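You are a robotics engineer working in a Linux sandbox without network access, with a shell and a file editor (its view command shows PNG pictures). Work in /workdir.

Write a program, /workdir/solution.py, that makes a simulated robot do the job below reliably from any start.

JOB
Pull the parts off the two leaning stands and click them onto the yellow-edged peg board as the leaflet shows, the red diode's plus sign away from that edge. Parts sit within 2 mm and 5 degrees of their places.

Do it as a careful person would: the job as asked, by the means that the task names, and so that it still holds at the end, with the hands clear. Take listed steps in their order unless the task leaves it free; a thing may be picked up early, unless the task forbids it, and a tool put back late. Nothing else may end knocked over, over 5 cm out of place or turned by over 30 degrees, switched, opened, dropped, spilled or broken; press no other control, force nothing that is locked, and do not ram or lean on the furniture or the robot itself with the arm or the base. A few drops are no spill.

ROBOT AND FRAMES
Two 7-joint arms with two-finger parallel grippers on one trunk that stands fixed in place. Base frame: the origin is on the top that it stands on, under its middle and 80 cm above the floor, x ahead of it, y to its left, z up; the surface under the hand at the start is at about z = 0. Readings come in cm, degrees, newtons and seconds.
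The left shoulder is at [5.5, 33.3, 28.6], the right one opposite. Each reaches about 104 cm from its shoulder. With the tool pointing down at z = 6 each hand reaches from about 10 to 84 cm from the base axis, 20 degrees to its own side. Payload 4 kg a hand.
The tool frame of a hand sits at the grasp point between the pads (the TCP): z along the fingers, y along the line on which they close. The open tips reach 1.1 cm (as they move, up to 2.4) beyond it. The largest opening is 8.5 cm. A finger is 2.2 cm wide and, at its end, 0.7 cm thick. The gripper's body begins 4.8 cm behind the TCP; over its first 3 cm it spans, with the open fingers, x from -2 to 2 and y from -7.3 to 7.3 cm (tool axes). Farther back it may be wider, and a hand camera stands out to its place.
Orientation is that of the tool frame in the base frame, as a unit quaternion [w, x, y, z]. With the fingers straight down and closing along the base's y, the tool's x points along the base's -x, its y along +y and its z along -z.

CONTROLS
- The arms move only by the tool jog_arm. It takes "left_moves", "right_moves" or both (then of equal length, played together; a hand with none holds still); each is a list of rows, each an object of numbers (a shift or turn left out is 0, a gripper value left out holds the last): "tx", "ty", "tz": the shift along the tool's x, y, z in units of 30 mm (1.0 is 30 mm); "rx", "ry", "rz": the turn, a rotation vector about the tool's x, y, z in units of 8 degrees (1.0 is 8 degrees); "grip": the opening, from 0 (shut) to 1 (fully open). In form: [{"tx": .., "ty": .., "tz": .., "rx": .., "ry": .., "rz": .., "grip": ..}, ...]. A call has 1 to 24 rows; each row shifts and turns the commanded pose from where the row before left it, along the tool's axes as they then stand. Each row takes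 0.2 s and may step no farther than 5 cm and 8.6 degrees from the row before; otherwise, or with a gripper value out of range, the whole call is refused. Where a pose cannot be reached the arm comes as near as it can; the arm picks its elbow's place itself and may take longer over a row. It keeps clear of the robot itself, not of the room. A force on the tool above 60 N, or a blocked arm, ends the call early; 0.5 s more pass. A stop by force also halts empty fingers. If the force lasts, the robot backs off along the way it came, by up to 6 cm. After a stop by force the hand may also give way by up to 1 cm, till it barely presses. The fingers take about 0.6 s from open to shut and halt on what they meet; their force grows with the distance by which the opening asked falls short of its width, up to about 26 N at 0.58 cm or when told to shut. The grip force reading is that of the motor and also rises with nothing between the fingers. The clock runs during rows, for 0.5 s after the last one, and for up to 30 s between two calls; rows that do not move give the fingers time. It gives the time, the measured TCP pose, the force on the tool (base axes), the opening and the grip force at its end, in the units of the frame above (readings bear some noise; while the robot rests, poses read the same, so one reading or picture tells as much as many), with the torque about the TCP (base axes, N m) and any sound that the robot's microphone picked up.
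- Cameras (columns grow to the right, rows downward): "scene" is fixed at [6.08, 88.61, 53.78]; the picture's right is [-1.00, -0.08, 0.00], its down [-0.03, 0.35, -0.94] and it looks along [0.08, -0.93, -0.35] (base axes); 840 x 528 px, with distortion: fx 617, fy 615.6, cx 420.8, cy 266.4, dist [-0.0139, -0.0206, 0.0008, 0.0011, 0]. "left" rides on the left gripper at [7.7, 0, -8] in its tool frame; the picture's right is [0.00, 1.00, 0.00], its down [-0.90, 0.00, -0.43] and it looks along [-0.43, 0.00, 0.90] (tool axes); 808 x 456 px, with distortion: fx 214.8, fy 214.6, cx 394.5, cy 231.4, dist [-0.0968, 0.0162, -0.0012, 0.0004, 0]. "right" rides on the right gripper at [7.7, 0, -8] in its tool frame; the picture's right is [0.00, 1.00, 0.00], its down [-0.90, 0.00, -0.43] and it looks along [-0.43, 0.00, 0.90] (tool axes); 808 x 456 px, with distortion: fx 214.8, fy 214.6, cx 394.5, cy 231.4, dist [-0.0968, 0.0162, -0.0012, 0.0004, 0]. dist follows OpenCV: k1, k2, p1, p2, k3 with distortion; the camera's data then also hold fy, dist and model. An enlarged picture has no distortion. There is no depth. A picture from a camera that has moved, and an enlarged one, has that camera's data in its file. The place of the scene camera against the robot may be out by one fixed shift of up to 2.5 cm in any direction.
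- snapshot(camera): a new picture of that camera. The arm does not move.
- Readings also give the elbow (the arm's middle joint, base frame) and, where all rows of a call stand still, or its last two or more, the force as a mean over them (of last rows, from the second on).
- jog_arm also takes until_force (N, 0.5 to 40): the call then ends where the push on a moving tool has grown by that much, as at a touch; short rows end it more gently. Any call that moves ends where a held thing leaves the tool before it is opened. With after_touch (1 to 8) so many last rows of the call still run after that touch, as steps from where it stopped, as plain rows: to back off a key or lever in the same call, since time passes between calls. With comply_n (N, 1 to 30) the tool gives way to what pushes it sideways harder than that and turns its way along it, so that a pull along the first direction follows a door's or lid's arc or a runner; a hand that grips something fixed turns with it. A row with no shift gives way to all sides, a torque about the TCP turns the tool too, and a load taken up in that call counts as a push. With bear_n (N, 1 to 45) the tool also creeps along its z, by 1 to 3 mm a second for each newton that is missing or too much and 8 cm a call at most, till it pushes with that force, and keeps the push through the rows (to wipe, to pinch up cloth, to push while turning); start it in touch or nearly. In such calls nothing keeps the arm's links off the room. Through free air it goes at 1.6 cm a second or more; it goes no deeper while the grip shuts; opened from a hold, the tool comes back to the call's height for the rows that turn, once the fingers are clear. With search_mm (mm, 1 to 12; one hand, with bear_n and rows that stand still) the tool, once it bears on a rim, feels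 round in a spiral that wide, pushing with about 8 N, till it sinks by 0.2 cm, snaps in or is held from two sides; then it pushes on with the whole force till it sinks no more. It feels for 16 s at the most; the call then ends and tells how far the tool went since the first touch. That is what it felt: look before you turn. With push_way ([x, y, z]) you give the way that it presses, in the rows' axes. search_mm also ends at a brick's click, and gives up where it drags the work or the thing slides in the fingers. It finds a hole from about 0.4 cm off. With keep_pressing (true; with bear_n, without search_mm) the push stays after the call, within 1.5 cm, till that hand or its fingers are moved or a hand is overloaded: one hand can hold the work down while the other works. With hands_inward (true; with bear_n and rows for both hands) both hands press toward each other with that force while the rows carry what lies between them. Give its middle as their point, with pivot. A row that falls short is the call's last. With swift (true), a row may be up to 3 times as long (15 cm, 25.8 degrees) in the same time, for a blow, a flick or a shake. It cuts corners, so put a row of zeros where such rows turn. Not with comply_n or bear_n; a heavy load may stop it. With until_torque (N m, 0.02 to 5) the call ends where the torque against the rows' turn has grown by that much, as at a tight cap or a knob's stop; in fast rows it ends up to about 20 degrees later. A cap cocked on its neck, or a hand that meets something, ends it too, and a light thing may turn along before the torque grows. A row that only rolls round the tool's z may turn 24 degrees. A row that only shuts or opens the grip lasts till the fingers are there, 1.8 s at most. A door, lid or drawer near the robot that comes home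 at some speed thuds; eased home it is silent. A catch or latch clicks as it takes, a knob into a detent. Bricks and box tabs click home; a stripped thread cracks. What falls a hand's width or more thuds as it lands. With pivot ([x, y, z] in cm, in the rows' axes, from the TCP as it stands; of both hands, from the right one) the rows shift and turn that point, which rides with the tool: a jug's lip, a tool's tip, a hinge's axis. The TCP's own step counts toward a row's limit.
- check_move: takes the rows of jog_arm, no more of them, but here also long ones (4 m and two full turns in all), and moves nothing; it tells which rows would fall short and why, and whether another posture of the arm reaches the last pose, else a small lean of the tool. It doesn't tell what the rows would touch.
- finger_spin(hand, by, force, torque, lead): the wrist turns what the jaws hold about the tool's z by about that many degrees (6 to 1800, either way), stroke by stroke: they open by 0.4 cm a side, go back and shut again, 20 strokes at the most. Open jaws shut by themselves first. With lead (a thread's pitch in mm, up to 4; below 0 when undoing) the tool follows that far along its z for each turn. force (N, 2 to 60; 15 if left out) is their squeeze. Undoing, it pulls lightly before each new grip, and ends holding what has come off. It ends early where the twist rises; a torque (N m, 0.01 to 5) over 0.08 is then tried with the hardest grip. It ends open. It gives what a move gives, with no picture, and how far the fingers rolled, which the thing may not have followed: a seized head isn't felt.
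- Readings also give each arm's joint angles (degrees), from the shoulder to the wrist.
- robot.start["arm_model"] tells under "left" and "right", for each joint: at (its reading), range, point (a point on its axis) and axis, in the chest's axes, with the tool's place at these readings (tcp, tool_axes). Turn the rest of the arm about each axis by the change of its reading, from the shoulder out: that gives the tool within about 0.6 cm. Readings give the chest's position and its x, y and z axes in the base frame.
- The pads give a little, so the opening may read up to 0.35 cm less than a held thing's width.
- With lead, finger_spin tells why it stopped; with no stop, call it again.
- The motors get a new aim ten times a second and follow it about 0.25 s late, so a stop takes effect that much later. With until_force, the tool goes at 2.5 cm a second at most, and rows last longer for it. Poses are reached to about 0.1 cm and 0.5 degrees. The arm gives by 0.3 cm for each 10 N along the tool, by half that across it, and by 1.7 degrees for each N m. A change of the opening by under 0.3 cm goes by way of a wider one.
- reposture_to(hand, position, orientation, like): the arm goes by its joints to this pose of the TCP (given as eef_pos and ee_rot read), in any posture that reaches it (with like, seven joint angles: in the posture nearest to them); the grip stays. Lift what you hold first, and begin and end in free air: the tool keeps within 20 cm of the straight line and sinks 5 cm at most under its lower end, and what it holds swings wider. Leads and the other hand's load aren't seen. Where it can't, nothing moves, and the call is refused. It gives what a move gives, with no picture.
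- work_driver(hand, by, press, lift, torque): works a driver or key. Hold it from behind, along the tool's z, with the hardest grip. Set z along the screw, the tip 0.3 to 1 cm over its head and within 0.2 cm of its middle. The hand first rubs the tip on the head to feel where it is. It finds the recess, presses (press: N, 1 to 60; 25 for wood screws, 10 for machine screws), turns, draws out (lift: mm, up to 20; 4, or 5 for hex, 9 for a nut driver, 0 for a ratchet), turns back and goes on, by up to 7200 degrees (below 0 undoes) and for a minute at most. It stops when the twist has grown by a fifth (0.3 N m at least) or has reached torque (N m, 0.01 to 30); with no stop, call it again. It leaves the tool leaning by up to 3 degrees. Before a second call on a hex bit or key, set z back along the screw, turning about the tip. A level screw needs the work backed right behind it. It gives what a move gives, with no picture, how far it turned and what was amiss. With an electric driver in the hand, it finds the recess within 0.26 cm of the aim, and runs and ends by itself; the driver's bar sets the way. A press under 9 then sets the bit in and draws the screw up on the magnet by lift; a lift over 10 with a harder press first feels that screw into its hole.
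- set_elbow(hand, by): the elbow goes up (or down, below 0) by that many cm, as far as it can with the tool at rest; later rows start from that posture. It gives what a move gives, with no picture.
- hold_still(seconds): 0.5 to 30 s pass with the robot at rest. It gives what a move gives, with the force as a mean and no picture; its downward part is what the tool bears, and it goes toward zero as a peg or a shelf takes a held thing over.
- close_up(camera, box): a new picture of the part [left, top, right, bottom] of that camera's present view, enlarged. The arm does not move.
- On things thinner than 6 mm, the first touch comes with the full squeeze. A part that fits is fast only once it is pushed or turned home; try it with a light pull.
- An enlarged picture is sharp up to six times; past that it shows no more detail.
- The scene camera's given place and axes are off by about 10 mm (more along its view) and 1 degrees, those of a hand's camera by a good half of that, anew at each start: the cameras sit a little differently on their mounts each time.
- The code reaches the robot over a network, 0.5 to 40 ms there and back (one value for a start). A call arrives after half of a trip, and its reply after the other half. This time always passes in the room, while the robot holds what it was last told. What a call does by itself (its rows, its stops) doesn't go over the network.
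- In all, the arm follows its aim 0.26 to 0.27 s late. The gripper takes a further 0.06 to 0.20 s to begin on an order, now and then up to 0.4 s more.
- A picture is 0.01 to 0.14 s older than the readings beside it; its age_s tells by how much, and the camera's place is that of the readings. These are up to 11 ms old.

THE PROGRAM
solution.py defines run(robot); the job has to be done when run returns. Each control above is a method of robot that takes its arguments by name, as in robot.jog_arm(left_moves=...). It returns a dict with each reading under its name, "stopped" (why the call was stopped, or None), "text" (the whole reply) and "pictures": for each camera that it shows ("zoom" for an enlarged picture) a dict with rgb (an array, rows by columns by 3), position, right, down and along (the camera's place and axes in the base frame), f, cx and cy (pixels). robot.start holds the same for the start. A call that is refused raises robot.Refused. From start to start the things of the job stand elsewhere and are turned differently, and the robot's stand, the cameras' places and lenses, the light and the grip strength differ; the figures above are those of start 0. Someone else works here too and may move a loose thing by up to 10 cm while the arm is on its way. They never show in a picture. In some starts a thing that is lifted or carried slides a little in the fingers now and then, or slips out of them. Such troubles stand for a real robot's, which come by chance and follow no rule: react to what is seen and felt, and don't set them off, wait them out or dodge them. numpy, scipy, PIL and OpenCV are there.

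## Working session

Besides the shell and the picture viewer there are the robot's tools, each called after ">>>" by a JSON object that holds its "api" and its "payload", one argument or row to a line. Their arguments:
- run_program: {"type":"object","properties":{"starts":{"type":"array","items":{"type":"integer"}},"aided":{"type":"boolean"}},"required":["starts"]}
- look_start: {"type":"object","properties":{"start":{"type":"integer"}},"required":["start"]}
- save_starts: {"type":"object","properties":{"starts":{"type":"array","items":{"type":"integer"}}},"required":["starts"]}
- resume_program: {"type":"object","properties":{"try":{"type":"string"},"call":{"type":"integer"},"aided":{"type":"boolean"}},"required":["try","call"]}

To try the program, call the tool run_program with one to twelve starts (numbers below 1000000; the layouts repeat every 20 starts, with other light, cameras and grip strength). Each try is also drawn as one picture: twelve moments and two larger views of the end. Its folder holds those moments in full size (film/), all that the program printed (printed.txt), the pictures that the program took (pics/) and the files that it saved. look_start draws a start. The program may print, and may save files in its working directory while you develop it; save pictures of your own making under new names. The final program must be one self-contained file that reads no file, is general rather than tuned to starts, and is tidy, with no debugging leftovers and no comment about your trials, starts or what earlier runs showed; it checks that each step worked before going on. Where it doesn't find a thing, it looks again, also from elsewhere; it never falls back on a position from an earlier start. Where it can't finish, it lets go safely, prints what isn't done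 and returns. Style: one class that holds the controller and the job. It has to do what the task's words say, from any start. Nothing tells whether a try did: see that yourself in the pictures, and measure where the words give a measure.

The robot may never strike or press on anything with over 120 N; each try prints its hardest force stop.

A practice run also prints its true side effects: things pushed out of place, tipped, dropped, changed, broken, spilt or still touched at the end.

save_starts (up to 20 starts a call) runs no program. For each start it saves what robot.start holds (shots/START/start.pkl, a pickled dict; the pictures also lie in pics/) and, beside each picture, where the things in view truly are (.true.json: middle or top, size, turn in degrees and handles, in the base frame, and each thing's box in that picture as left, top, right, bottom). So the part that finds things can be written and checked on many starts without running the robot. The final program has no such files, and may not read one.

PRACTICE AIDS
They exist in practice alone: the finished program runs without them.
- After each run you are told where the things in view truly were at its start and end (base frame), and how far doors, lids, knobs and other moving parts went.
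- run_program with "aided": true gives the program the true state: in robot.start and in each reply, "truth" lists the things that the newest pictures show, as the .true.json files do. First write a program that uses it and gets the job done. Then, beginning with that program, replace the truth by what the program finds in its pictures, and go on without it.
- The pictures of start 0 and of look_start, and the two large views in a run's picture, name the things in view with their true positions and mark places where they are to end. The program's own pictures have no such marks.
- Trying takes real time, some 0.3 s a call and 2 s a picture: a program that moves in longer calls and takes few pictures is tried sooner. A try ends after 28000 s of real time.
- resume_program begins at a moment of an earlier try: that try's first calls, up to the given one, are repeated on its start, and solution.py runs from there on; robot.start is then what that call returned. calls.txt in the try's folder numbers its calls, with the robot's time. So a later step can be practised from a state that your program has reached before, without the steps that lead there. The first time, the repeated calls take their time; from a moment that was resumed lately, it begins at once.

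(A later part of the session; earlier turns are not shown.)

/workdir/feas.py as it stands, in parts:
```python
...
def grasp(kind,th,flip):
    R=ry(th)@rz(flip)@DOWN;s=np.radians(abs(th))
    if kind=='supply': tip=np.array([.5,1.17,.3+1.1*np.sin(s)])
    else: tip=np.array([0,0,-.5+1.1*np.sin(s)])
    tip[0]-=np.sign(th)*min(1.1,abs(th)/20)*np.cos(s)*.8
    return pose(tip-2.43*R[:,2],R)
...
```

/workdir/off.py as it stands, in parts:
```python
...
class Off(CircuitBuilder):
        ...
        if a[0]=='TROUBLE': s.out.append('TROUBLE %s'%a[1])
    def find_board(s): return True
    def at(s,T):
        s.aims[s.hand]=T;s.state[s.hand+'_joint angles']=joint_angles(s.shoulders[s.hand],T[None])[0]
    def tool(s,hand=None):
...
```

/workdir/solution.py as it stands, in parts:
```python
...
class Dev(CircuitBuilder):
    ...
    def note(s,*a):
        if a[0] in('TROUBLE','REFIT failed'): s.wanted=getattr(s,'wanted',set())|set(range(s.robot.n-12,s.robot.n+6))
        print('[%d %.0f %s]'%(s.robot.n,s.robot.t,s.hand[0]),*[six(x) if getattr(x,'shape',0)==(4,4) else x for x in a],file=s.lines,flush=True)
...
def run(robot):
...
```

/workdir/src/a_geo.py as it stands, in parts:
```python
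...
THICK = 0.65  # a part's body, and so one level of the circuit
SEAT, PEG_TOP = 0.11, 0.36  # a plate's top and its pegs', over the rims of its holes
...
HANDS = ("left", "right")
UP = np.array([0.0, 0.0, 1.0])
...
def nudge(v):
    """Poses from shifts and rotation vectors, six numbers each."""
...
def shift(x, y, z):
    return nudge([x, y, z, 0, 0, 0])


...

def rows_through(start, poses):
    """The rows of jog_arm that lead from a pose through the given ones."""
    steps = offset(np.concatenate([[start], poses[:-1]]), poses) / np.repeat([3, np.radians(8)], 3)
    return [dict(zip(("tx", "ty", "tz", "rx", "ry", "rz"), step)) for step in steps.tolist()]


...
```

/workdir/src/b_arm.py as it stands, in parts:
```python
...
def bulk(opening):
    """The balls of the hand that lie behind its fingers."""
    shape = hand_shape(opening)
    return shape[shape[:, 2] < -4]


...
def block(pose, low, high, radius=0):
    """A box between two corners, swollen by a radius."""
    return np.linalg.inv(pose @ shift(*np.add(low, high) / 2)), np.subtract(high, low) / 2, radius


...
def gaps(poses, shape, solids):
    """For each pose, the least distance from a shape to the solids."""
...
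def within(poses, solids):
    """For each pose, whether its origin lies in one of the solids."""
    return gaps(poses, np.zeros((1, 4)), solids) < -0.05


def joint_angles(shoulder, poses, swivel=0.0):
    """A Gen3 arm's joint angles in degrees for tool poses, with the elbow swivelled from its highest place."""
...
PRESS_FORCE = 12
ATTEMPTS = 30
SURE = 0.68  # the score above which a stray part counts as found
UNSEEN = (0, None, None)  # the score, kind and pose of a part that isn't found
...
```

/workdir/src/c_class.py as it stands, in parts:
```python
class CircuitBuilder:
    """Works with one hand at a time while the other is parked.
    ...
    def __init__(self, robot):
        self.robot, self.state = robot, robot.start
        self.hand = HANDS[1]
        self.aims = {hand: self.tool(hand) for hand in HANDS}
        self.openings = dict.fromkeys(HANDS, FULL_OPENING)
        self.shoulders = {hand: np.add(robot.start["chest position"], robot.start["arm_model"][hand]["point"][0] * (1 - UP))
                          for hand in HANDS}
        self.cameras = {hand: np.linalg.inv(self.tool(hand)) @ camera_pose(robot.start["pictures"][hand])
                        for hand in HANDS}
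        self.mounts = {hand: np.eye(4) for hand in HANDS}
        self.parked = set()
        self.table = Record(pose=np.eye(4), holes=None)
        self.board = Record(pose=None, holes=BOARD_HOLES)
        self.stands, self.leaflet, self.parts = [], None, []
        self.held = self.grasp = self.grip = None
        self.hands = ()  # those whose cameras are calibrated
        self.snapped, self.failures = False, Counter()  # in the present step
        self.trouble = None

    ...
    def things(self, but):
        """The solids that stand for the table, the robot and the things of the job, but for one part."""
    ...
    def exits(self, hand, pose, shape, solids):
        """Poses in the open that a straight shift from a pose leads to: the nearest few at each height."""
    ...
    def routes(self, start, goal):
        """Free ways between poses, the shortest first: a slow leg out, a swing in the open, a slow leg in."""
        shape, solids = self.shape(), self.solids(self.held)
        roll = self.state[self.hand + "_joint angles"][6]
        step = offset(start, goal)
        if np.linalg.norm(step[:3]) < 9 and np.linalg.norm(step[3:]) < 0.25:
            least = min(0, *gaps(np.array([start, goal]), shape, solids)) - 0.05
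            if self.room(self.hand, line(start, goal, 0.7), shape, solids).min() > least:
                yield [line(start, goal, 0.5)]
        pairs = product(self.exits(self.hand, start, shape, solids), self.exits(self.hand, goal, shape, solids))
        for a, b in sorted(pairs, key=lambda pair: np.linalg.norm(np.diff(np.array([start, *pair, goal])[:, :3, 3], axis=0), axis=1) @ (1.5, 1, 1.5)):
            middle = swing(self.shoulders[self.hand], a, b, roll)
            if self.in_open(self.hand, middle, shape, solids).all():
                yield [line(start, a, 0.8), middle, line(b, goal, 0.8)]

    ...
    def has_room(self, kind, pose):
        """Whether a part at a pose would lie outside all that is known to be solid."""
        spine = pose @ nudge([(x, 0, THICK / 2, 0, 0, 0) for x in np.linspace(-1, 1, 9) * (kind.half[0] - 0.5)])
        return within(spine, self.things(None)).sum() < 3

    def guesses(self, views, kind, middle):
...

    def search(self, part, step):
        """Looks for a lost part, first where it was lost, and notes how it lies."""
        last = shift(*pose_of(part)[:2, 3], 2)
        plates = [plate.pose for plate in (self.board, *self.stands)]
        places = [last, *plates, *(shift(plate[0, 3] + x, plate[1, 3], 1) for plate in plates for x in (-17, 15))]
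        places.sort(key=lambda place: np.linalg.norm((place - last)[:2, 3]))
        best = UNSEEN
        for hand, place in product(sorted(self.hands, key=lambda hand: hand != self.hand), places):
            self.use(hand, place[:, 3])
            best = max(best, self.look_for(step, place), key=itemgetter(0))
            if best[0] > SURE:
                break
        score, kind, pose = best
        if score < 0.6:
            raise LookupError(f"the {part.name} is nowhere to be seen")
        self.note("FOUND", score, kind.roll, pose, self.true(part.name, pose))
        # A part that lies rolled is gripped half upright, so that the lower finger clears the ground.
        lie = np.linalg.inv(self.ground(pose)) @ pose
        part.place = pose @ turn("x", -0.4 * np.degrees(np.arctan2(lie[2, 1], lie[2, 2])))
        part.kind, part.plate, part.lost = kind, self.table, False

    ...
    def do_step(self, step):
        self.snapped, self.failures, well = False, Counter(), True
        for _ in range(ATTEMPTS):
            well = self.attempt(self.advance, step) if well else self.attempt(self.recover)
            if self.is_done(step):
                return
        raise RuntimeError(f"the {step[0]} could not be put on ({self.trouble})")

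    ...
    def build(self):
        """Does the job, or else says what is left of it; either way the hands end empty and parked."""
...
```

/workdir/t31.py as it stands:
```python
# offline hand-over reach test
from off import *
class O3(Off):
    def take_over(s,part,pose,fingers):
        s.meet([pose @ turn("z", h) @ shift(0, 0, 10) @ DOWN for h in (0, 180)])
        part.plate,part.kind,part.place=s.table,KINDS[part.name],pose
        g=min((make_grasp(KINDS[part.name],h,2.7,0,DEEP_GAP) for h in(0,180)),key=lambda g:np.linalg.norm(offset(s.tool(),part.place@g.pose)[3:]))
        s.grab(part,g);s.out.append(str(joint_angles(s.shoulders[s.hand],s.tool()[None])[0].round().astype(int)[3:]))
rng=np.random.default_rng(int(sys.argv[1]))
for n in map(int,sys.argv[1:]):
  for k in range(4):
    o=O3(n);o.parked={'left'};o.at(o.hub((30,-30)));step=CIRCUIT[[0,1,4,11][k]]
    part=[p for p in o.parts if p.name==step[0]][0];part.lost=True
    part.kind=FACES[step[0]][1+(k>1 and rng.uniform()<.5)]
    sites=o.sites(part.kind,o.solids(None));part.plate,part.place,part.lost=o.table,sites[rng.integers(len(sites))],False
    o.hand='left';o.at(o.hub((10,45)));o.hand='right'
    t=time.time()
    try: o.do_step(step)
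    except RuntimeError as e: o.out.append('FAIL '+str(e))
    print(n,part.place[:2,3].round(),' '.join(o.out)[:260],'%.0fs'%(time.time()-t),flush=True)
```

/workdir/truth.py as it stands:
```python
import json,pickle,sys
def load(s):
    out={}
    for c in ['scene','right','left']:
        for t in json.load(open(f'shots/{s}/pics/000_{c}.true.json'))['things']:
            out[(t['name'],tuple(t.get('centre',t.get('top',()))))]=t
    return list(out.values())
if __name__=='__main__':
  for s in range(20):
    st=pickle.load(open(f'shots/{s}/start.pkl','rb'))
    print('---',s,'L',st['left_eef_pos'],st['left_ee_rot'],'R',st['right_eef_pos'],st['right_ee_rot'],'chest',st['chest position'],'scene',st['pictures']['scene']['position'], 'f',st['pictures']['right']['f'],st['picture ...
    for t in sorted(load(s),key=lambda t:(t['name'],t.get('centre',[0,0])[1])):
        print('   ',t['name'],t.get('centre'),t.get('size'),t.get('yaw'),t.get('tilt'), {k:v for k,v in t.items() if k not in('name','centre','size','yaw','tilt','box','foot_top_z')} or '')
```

```bash
cd /workdir; cp -r src src_bak3; python - <<'E'
import re
def sub(f,a,b):
    s=open(f).read(); assert s.count(a)==1,(f,a,s.count(a)); open(f,'w').write(s.replace(a,b))
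c='src/c_class.py'; b='src/b_arm.py'
sub(b,"ATTEMPTS = 30\n","ATTEMPTS, SEARCHES = 30, 24  # in one step: moves tried, and places looked round for a stray part\n")
sub(c,"self.snapped, self.failures = False, Counter()  # in the present step","self.snapped, self.failures, self.searches = False, Counter(), 0  # in the present step")
sub(c,"""            if best[0] > SURE:
                break""","""            self.searches += 1
            if best[0] > SURE or self.searches >= SEARCHES:
                break""")
sub(c,"self.snapped, self.failures, well = False, Counter(), True","self.snapped, self.failures, self.searches, well = False, Counter(), 0, True")
E
awk 'length>120 && !/self\.note\(/ {print FILENAME":"FNR": "$0}' src/[a-c]_*.py
cat > final.py <<'E'
import re,ast
s=''.join(open('/workdir/src/'+f).read() for f in('a_geo.py','b_arm.py','c_class.py'))
s=''.join(l for l in s.splitlines(True) if 'self.note(' not in l)
s+='\n\ndef run(robot):\n    CircuitBuilder(robot).build()\n'
ast.parse(s);open('/workdir/solution.py','w').write(s)
E
head -20 t4.py; python -m pyflakes --version
```

```text
src/a_geo.py:512:         inner, *outer = (cv2.warpAffine(top, np.c_[np.eye(2), -depth * scale * np.array([np.cos(angle), np.sin(angle)])],
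src/b_arm.py:14:                 (0.9, (knuckle + side + 2.3) / 2, -4.6, 1.45), (1.1, knuckle, -6.7, 1.25), (1, knuckle - 1.3, -8.2, 1.4)]
src/c_class.py:16:         self.shoulders = {hand: np.add(robot.start["chest position"], robot.start["arm_model"][hand]["point"][0] * (1 - UP))
src/c_class.py:98:             found += [block(stand.pose, (-7, -11.5, -1.3), (7, 11.3, SEAT)), block(stand.pose, (-4.7, -11, -8), (4.7, 11, 0)),
src/c_class.py:153:         for a, b in sorted(pairs, key=lambda pair: np.linalg.norm(np.diff(np.array([start, *pair, goal])[:, :3, 3], axis=0), axis=1) @ (1.5, 1, 1.5)):
src/c_class.py:185:         """Goes by the joints from one high pose to another, and ends with the elbow up and the wrist unwound if it can."""
src/c_class.py:189:             reply = self.robot.reposture_to(**move, like=joint_angles(self.shoulders[self.hand], goal[None])[0].tolist())
src/c_class.py:514:         room[free] = np.minimum(room[free], self.room(hand, poses[free] @ shift(0, 0, lift) @ grasp.pose, shape, solids))
src/c_class.py:650:         room = gaps(goals, bulk(given.width), [block(other, ball[:3], ball[:3], ball[3]) for ball in bulk(awaited.opening)])
from dev import *
def loadrun(r):
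    L=pickle.load(open(glob.glob(f'/workdir/runs/{r}/log.pkl')[0],'rb'))
    L['views']=[Record(**v,grey=v['rgb'].mean(2,dtype=np.float32),tones={}) for v in L['views']]
    return L
SRC=[('supply',1,.5,1),('fuse',1,4,1),('short link',1,3,3.5),('sounder',1,0,6),('resistor',1,2,6),('diode',1,4,6),('long link',0,0,2),('long link',0,2,2),('medium link',0,4,1),('short link',0,4,3.5),('medium link',0,0,6),('medium link',0,2,6),('medium link',0,4,6)]
def src_place(c,r): return shift((c-2)*PITCH,(r-3.5)*PITCH,SEAT)@turn('z',90)
def standviews(pat='021_*'):
    for r in sorted(glob.glob('/workdir/runs/'+pat)):
        L=loadrun(os.path.basename(r))
        for v in [v for v in L['views'] if v.tag=='survey'][:-1]:
            for S in L['stands']:
                c=project(v,S[None,:3,3])[0]
                if np.abs(c-[404,228]).max()<130:
                    f=find_plate(v,S,STAND_HOLES)
                    if f: yield r[-7:],v,f.pose,int(S[1,3]>L['board'][1,3])
python3.13: No module named pyflakes
```

```bash
cd /workdir; python - <<'E'
def sub(f,a,b):
    s=open(f).read(); assert s.count(a)==1,(f,a,s.count(a)); open(f,'w').write(s.replace(a,b))
c='src/c_class.py'; b='src/b_arm.py'; a='src/a_geo.py'
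sub(a,"""        inner, *outer = (cv2.warpAffine(top, np.c_[np.eye(2), -depth * scale * np.array([np.cos(angle), np.sin(angle)])],
                                        top.shape) for depth in (-0.22, -0.05, 0.1, 0.25))
""","""        outward = scale * np.array([np.cos(angle), np.sin(angle)])
        inner, *outer = (cv2.warpAffine(top, np.c_[np.eye(2), -depth * outward], top.shape)
                         for depth in (-0.22, -0.05, 0.1, 0.25))
""")
sub(b,"""                (0.9, (knuckle + side + 2.3) / 2, -4.6, 1.45), (1.1, knuckle, -6.7, 1.25), (1, knuckle - 1.3, -8.2, 1.4)]
""","""                (0.9, (knuckle + side + 2.3) / 2, -4.6, 1.45), (1.1, knuckle, -6.7, 1.25),
                (1, knuckle - 1.3, -8.2, 1.4)]
""")
sub(c,"""        self.shoulders = {hand: np.add(robot.start["chest position"], robot.start["arm_model"][hand]["point"][0] * (1 - UP))
                          for hand in HANDS}
""","""        chest, arms = robot.start["chest position"], robot.start["arm_model"]
        self.shoulders = {hand: np.add(chest, arms[hand]["point"][0] * (1 - UP)) for hand in HANDS}
""")
sub(c,"""            found += [block(stand.pose, (-7, -11.5, -1.3), (7, 11.3, SEAT)), block(stand.pose, (-4.7, -11, -8), (4.7, 11, 0)),
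""","""            found += [block(stand.pose, (-7, -11.5, -1.3), (7, 11.3, SEAT)),
                      block(stand.pose, (-4.7, -11, -8), (4.7, 11, 0)),
""")
sub(c,"""        pairs = product(self.exits(self.hand, start, shape, solids), self.exits(self.hand, goal, shape, solids))
        for a, b in sorted(pairs, key=lambda pair: np.linalg.norm(np.diff(np.array([start, *pair, goal])[:, :3, 3], axis=0), axis=1) @ (1.5, 1, 1.5)):
""","""        pairs = product(self.exits(self.hand, start, shape, solids), self.exits(self.hand, goal, shape, solids))
        for a, b in sorted(pairs, key=lambda pair: leg_lengths([start, *pair, goal]) @ (1.5, 1, 1.5)):
""")
sub(a,'''def rows_through(start, poses):''','''def leg_lengths(poses):
    return np.linalg.norm(np.diff(np.array(poses)[:, :3, 3], axis=0), axis=1)


def rows_through(start, poses):''')
sub(c,'''"""Goes by the joints from one high pose to another, and ends with the elbow up and the wrist unwound if it can."""''','''"""Goes by the joints from one high pose to another; ends with the elbow up and the wrist unwound if it can."""''')
sub(c,"""        try:
            reply = self.robot.reposture_to(**move, like=joint_angles(self.shoulders[self.hand], goal[None])[0].tolist())
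""","""        posture = joint_angles(self.shoulders[self.hand], goal[None])[0]
        try:
            reply = self.robot.reposture_to(**move, like=posture.tolist())
""")
sub(c,"""        room[free] = np.minimum(room[free], self.room(hand, poses[free] @ shift(0, 0, lift) @ grasp.pose, shape, solids))
""","""        lifted = poses[free] @ shift(0, 0, lift) @ grasp.pose
        room[free] = np.minimum(room[free], self.room(hand, lifted, shape, solids))
""")
sub(c,"""        room = gaps(goals, bulk(given.width), [block(other, ball[:3], ball[:3], ball[3]) for ball in bulk(awaited.opening)])
""","""        balls = [block(other, ball[:3], ball[:3], ball[3]) for ball in bulk(awaited.opening)]
        room = gaps(goals, bulk(given.width), balls)
""")
sub(c,"""        spine = pose @ nudge([(x, 0, THICK / 2, 0, 0, 0) for x in np.linspace(-1, 1, 9) * (kind.half[0] - 0.5)])
        return within(spine, self.things(None)).sum() < 3
""","""        spine = pose @ nudge([(x, 0, THICK / 2, 0, 0, 0) for x in np.linspace(-1, 1, 9) * (kind.half[0] - 0.5)])
        return within(spine, self.things(None)).sum() < 3
""")
E
awk 'length>120 && !/self\.note\(/ {print FILENAME":"FNR": "$0}' src/[a-c]_*.py
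sed -i 's/s.meet(\[pose @ turn("z", h) @ shift(0, 0, 10) @ DOWN for h in (0, 180)\])/s.meet(pose @ EITHER_WAY @ shift(0, 0, 10) @ DOWN)/' t31.py
cat dev.py | head; ./build.sh; (timeout 400 python off.py 3 7 > o1.txt 2>&1 &) ; timeout 400 python t31.py 0 2>&1 | cut -c1-250; cat o1.txt | cut -c1-400
```

```text
import pickle,glob,json,sys,os,time
src=''.join(open(f).read() for f in sorted(glob.glob('/workdir/src/[a-w]_*.py')))
exec(compile(src,'core','exec'))
from mont import mont
np.set_printoptions(precision=2,suppress=True,linewidth=200)
def mkview(pic,mount=np.eye(4)): return make_view(pic,mount)
def draw(view,items,zoom=1,crop=None):
    im=cv2.resize(view.rgb[...,::-1],None,fx=zoom,fy=zoom,interpolation=cv2.INTER_CUBIC)
    allp=[]
    for it in items:
Traceback (most recent call last):
  File "/workdir/t31.py", line 18, in <module>
    try: o.do_step(step)
         ~~~~~~~~~^^^^^^
  File "core", line 1503, in do_step
  File "core", line 1493, in attempt
  File "core", line 1476, in advance
  File "core", line 1187, in search
  File "core", line 1165, in look_for
  File "core", line 1129, in guesses
  File "core", line 499, in without
AttributeError: 'NoneType' object has no attribute 'grey'
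```

```bash
cd /workdir; python - <<'E'
s=open('off.py').read()
if 'def search' not in s:
    s=s.replace("    def find_board(s): return True\n","    def find_board(s): return True\n    def search(s,part,step): part.lost=False\n")
    open('off.py','w').write(s)
E
cat o1.txt | cut -c1-400; ps aux | grep off.py | head -3; awk 'length>120 && !/self\.note\(/ {print FILENAME":"FNR": "$0}' src/[a-c]_*.py; grep -n "SEARCHES\|leg_lengths" src/*.py; timeout 400 python t31.py 0 2>&1 | cut -c1-250; cat o1.txt | cut -c1-400
```

```text
3 sup:l12=27 fus:l36=43 sou:l0=11 (nf) res:l-12=21 lon:l0=7 med:r36=28 med:r12=8 lon:l24=32 dio:lL12=38 med:l0=4 med:r0=7 sho:r0=3 sho:l36=43 high 21 43s
7 sup:r24=26 fus:r12=72>T(15,13) fus:rL0=16 sou:r0=6 res:r0=3 lon:r0=6 med:l0=6 med:l0=2 lon:l0=4 dio:r0=6 med:r0=5 med:l0=8 sho:l0=5 sho:rL-12=40 high 20 36s
agent     5839  0.0  0.0   4320  2628 ?        S    21:44   0:00 grep off.py
src/a_geo.py:94:def leg_lengths(poses):
src/b_arm.py:144:ATTEMPTS, SEARCHES = 30, 24  # in one step: moves tried, and places looked round for a stray part
src/c_class.py:154:        for a, b in sorted(pairs, key=lambda pair: leg_lengths([start, *pair, goal]) @ (1.5, 1, 1.5)):
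src/c_class.py:498:            if best[0] > SURE or self.searches >= SEARCHES:
0 [-7. -6.] sup:r0=0 [127 -84  92  71] sup:l0o=83>T(17,0) sup:lL-12=31 8s
0 [ 3. -8.] fus:r0=0 [137 -82  92  78] fus:l0o=95>T(17,0) fus:l0=4 8s
0 [0. 8.] lon:r-12=0 [115 -50  65  11] lon:l0o=103>T(20,3) lon:l0=2 6s
0 [7. 8.] sho:rL24=0 [115 -50  65  11] sho:l0o=103>T(20,0) sho:l0=5 5s
3 sup:l12=27 fus:l36=43 sou:l0=11 (nf) res:l-12=21 lon:l0=7 med:r36=28 med:r12=8 lon:l24=32 dio:lL12=38 med:l0=4 med:r0=7 sho:r0=3 sho:l36=43 high 21 43s
7 sup:r24=26 fus:r12=72>T(15,13) fus:rL0=16 sou:r0=6 res:r0=3 lon:r0=6 med:l0=6 med:l0=2 lon:l0=4 dio:r0=6 med:r0=5 med:l0=8 sho:l0=5 sho:rL-12=40 high 20 36s
```

```bash
cd /workdir; python final.py; wc -l solution.py; grep -n "note\|traceback\|pickle\|open(\|print(" solution.py; python - <<'E'
import ast,re,collections
s=open('/workdir/solution.py').read()
t=ast.parse(s)
names=[n.name for n in ast.walk(t) if isinstance(n,(ast.FunctionDef,ast.ClassDef))]
for n in t.body:
    if isinstance(n,ast.Assign):
        names+=[x.id for tg in n.targets for x in ast.walk(tg) if isinstance(x,ast.Name)]
print('unused',[n for n in names if len(re.findall(r'\b'+n+r'\b',s))<2])
import builtins,symtable
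g={};exec(compile(s,'s','exec'),g)
def walk(tb):
    for sy in tb.get_symbols():
        if sy.is_global() and sy.is_referenced() and sy.get_name() not in g and not hasattr(builtins,sy.get_name()): print('undefined',sy.get_name(),tb.get_name())
    for c in tb.get_children(): walk(c)
walk(symtable.symtable(s,'s','exec'))
used=set(re.findall(r'self\.(\w+)',s));defd=set(names)|{x.attr for x in ast.walk(t) if isinstance(x,ast.Attribute) and isinstance(x.ctx,ast.Store)}
print('attrs',used-defd, 'long',max(map(len,s.splitlines())))
E
cp solution.py final_v1.py; df -h /workdir | tail -1; ls runs | tail -3
```

```text
1517 solution.py
808:    def in_open(self, hand, poses, shape, solids):
830:            ends = ends[self.in_open(hand, ends, shape, solids)]
847:            if self.in_open(self.hand, middle, shape, solids).all():
960:        free = self.in_open(self.hand, poses, self.shape() + (0, 0, 0, 1), solids)
1174:        """Looks for a lost part, first where it was lost, and notes how it lies."""
1446:        """Whether a part has clicked and is seen in the step's seat; if so, it is noted as fast."""
1510:            print(f"Stopped: {trouble}. Not on the board: {', '.join(step[0] for step in steps)}.")
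unused ['run', '__init__']
undefined name top
undefined faces top
attrs set() long 119
/dev/vda        252G  7.5G   74G  10% /
036_start139
036_start141
036_start144
```

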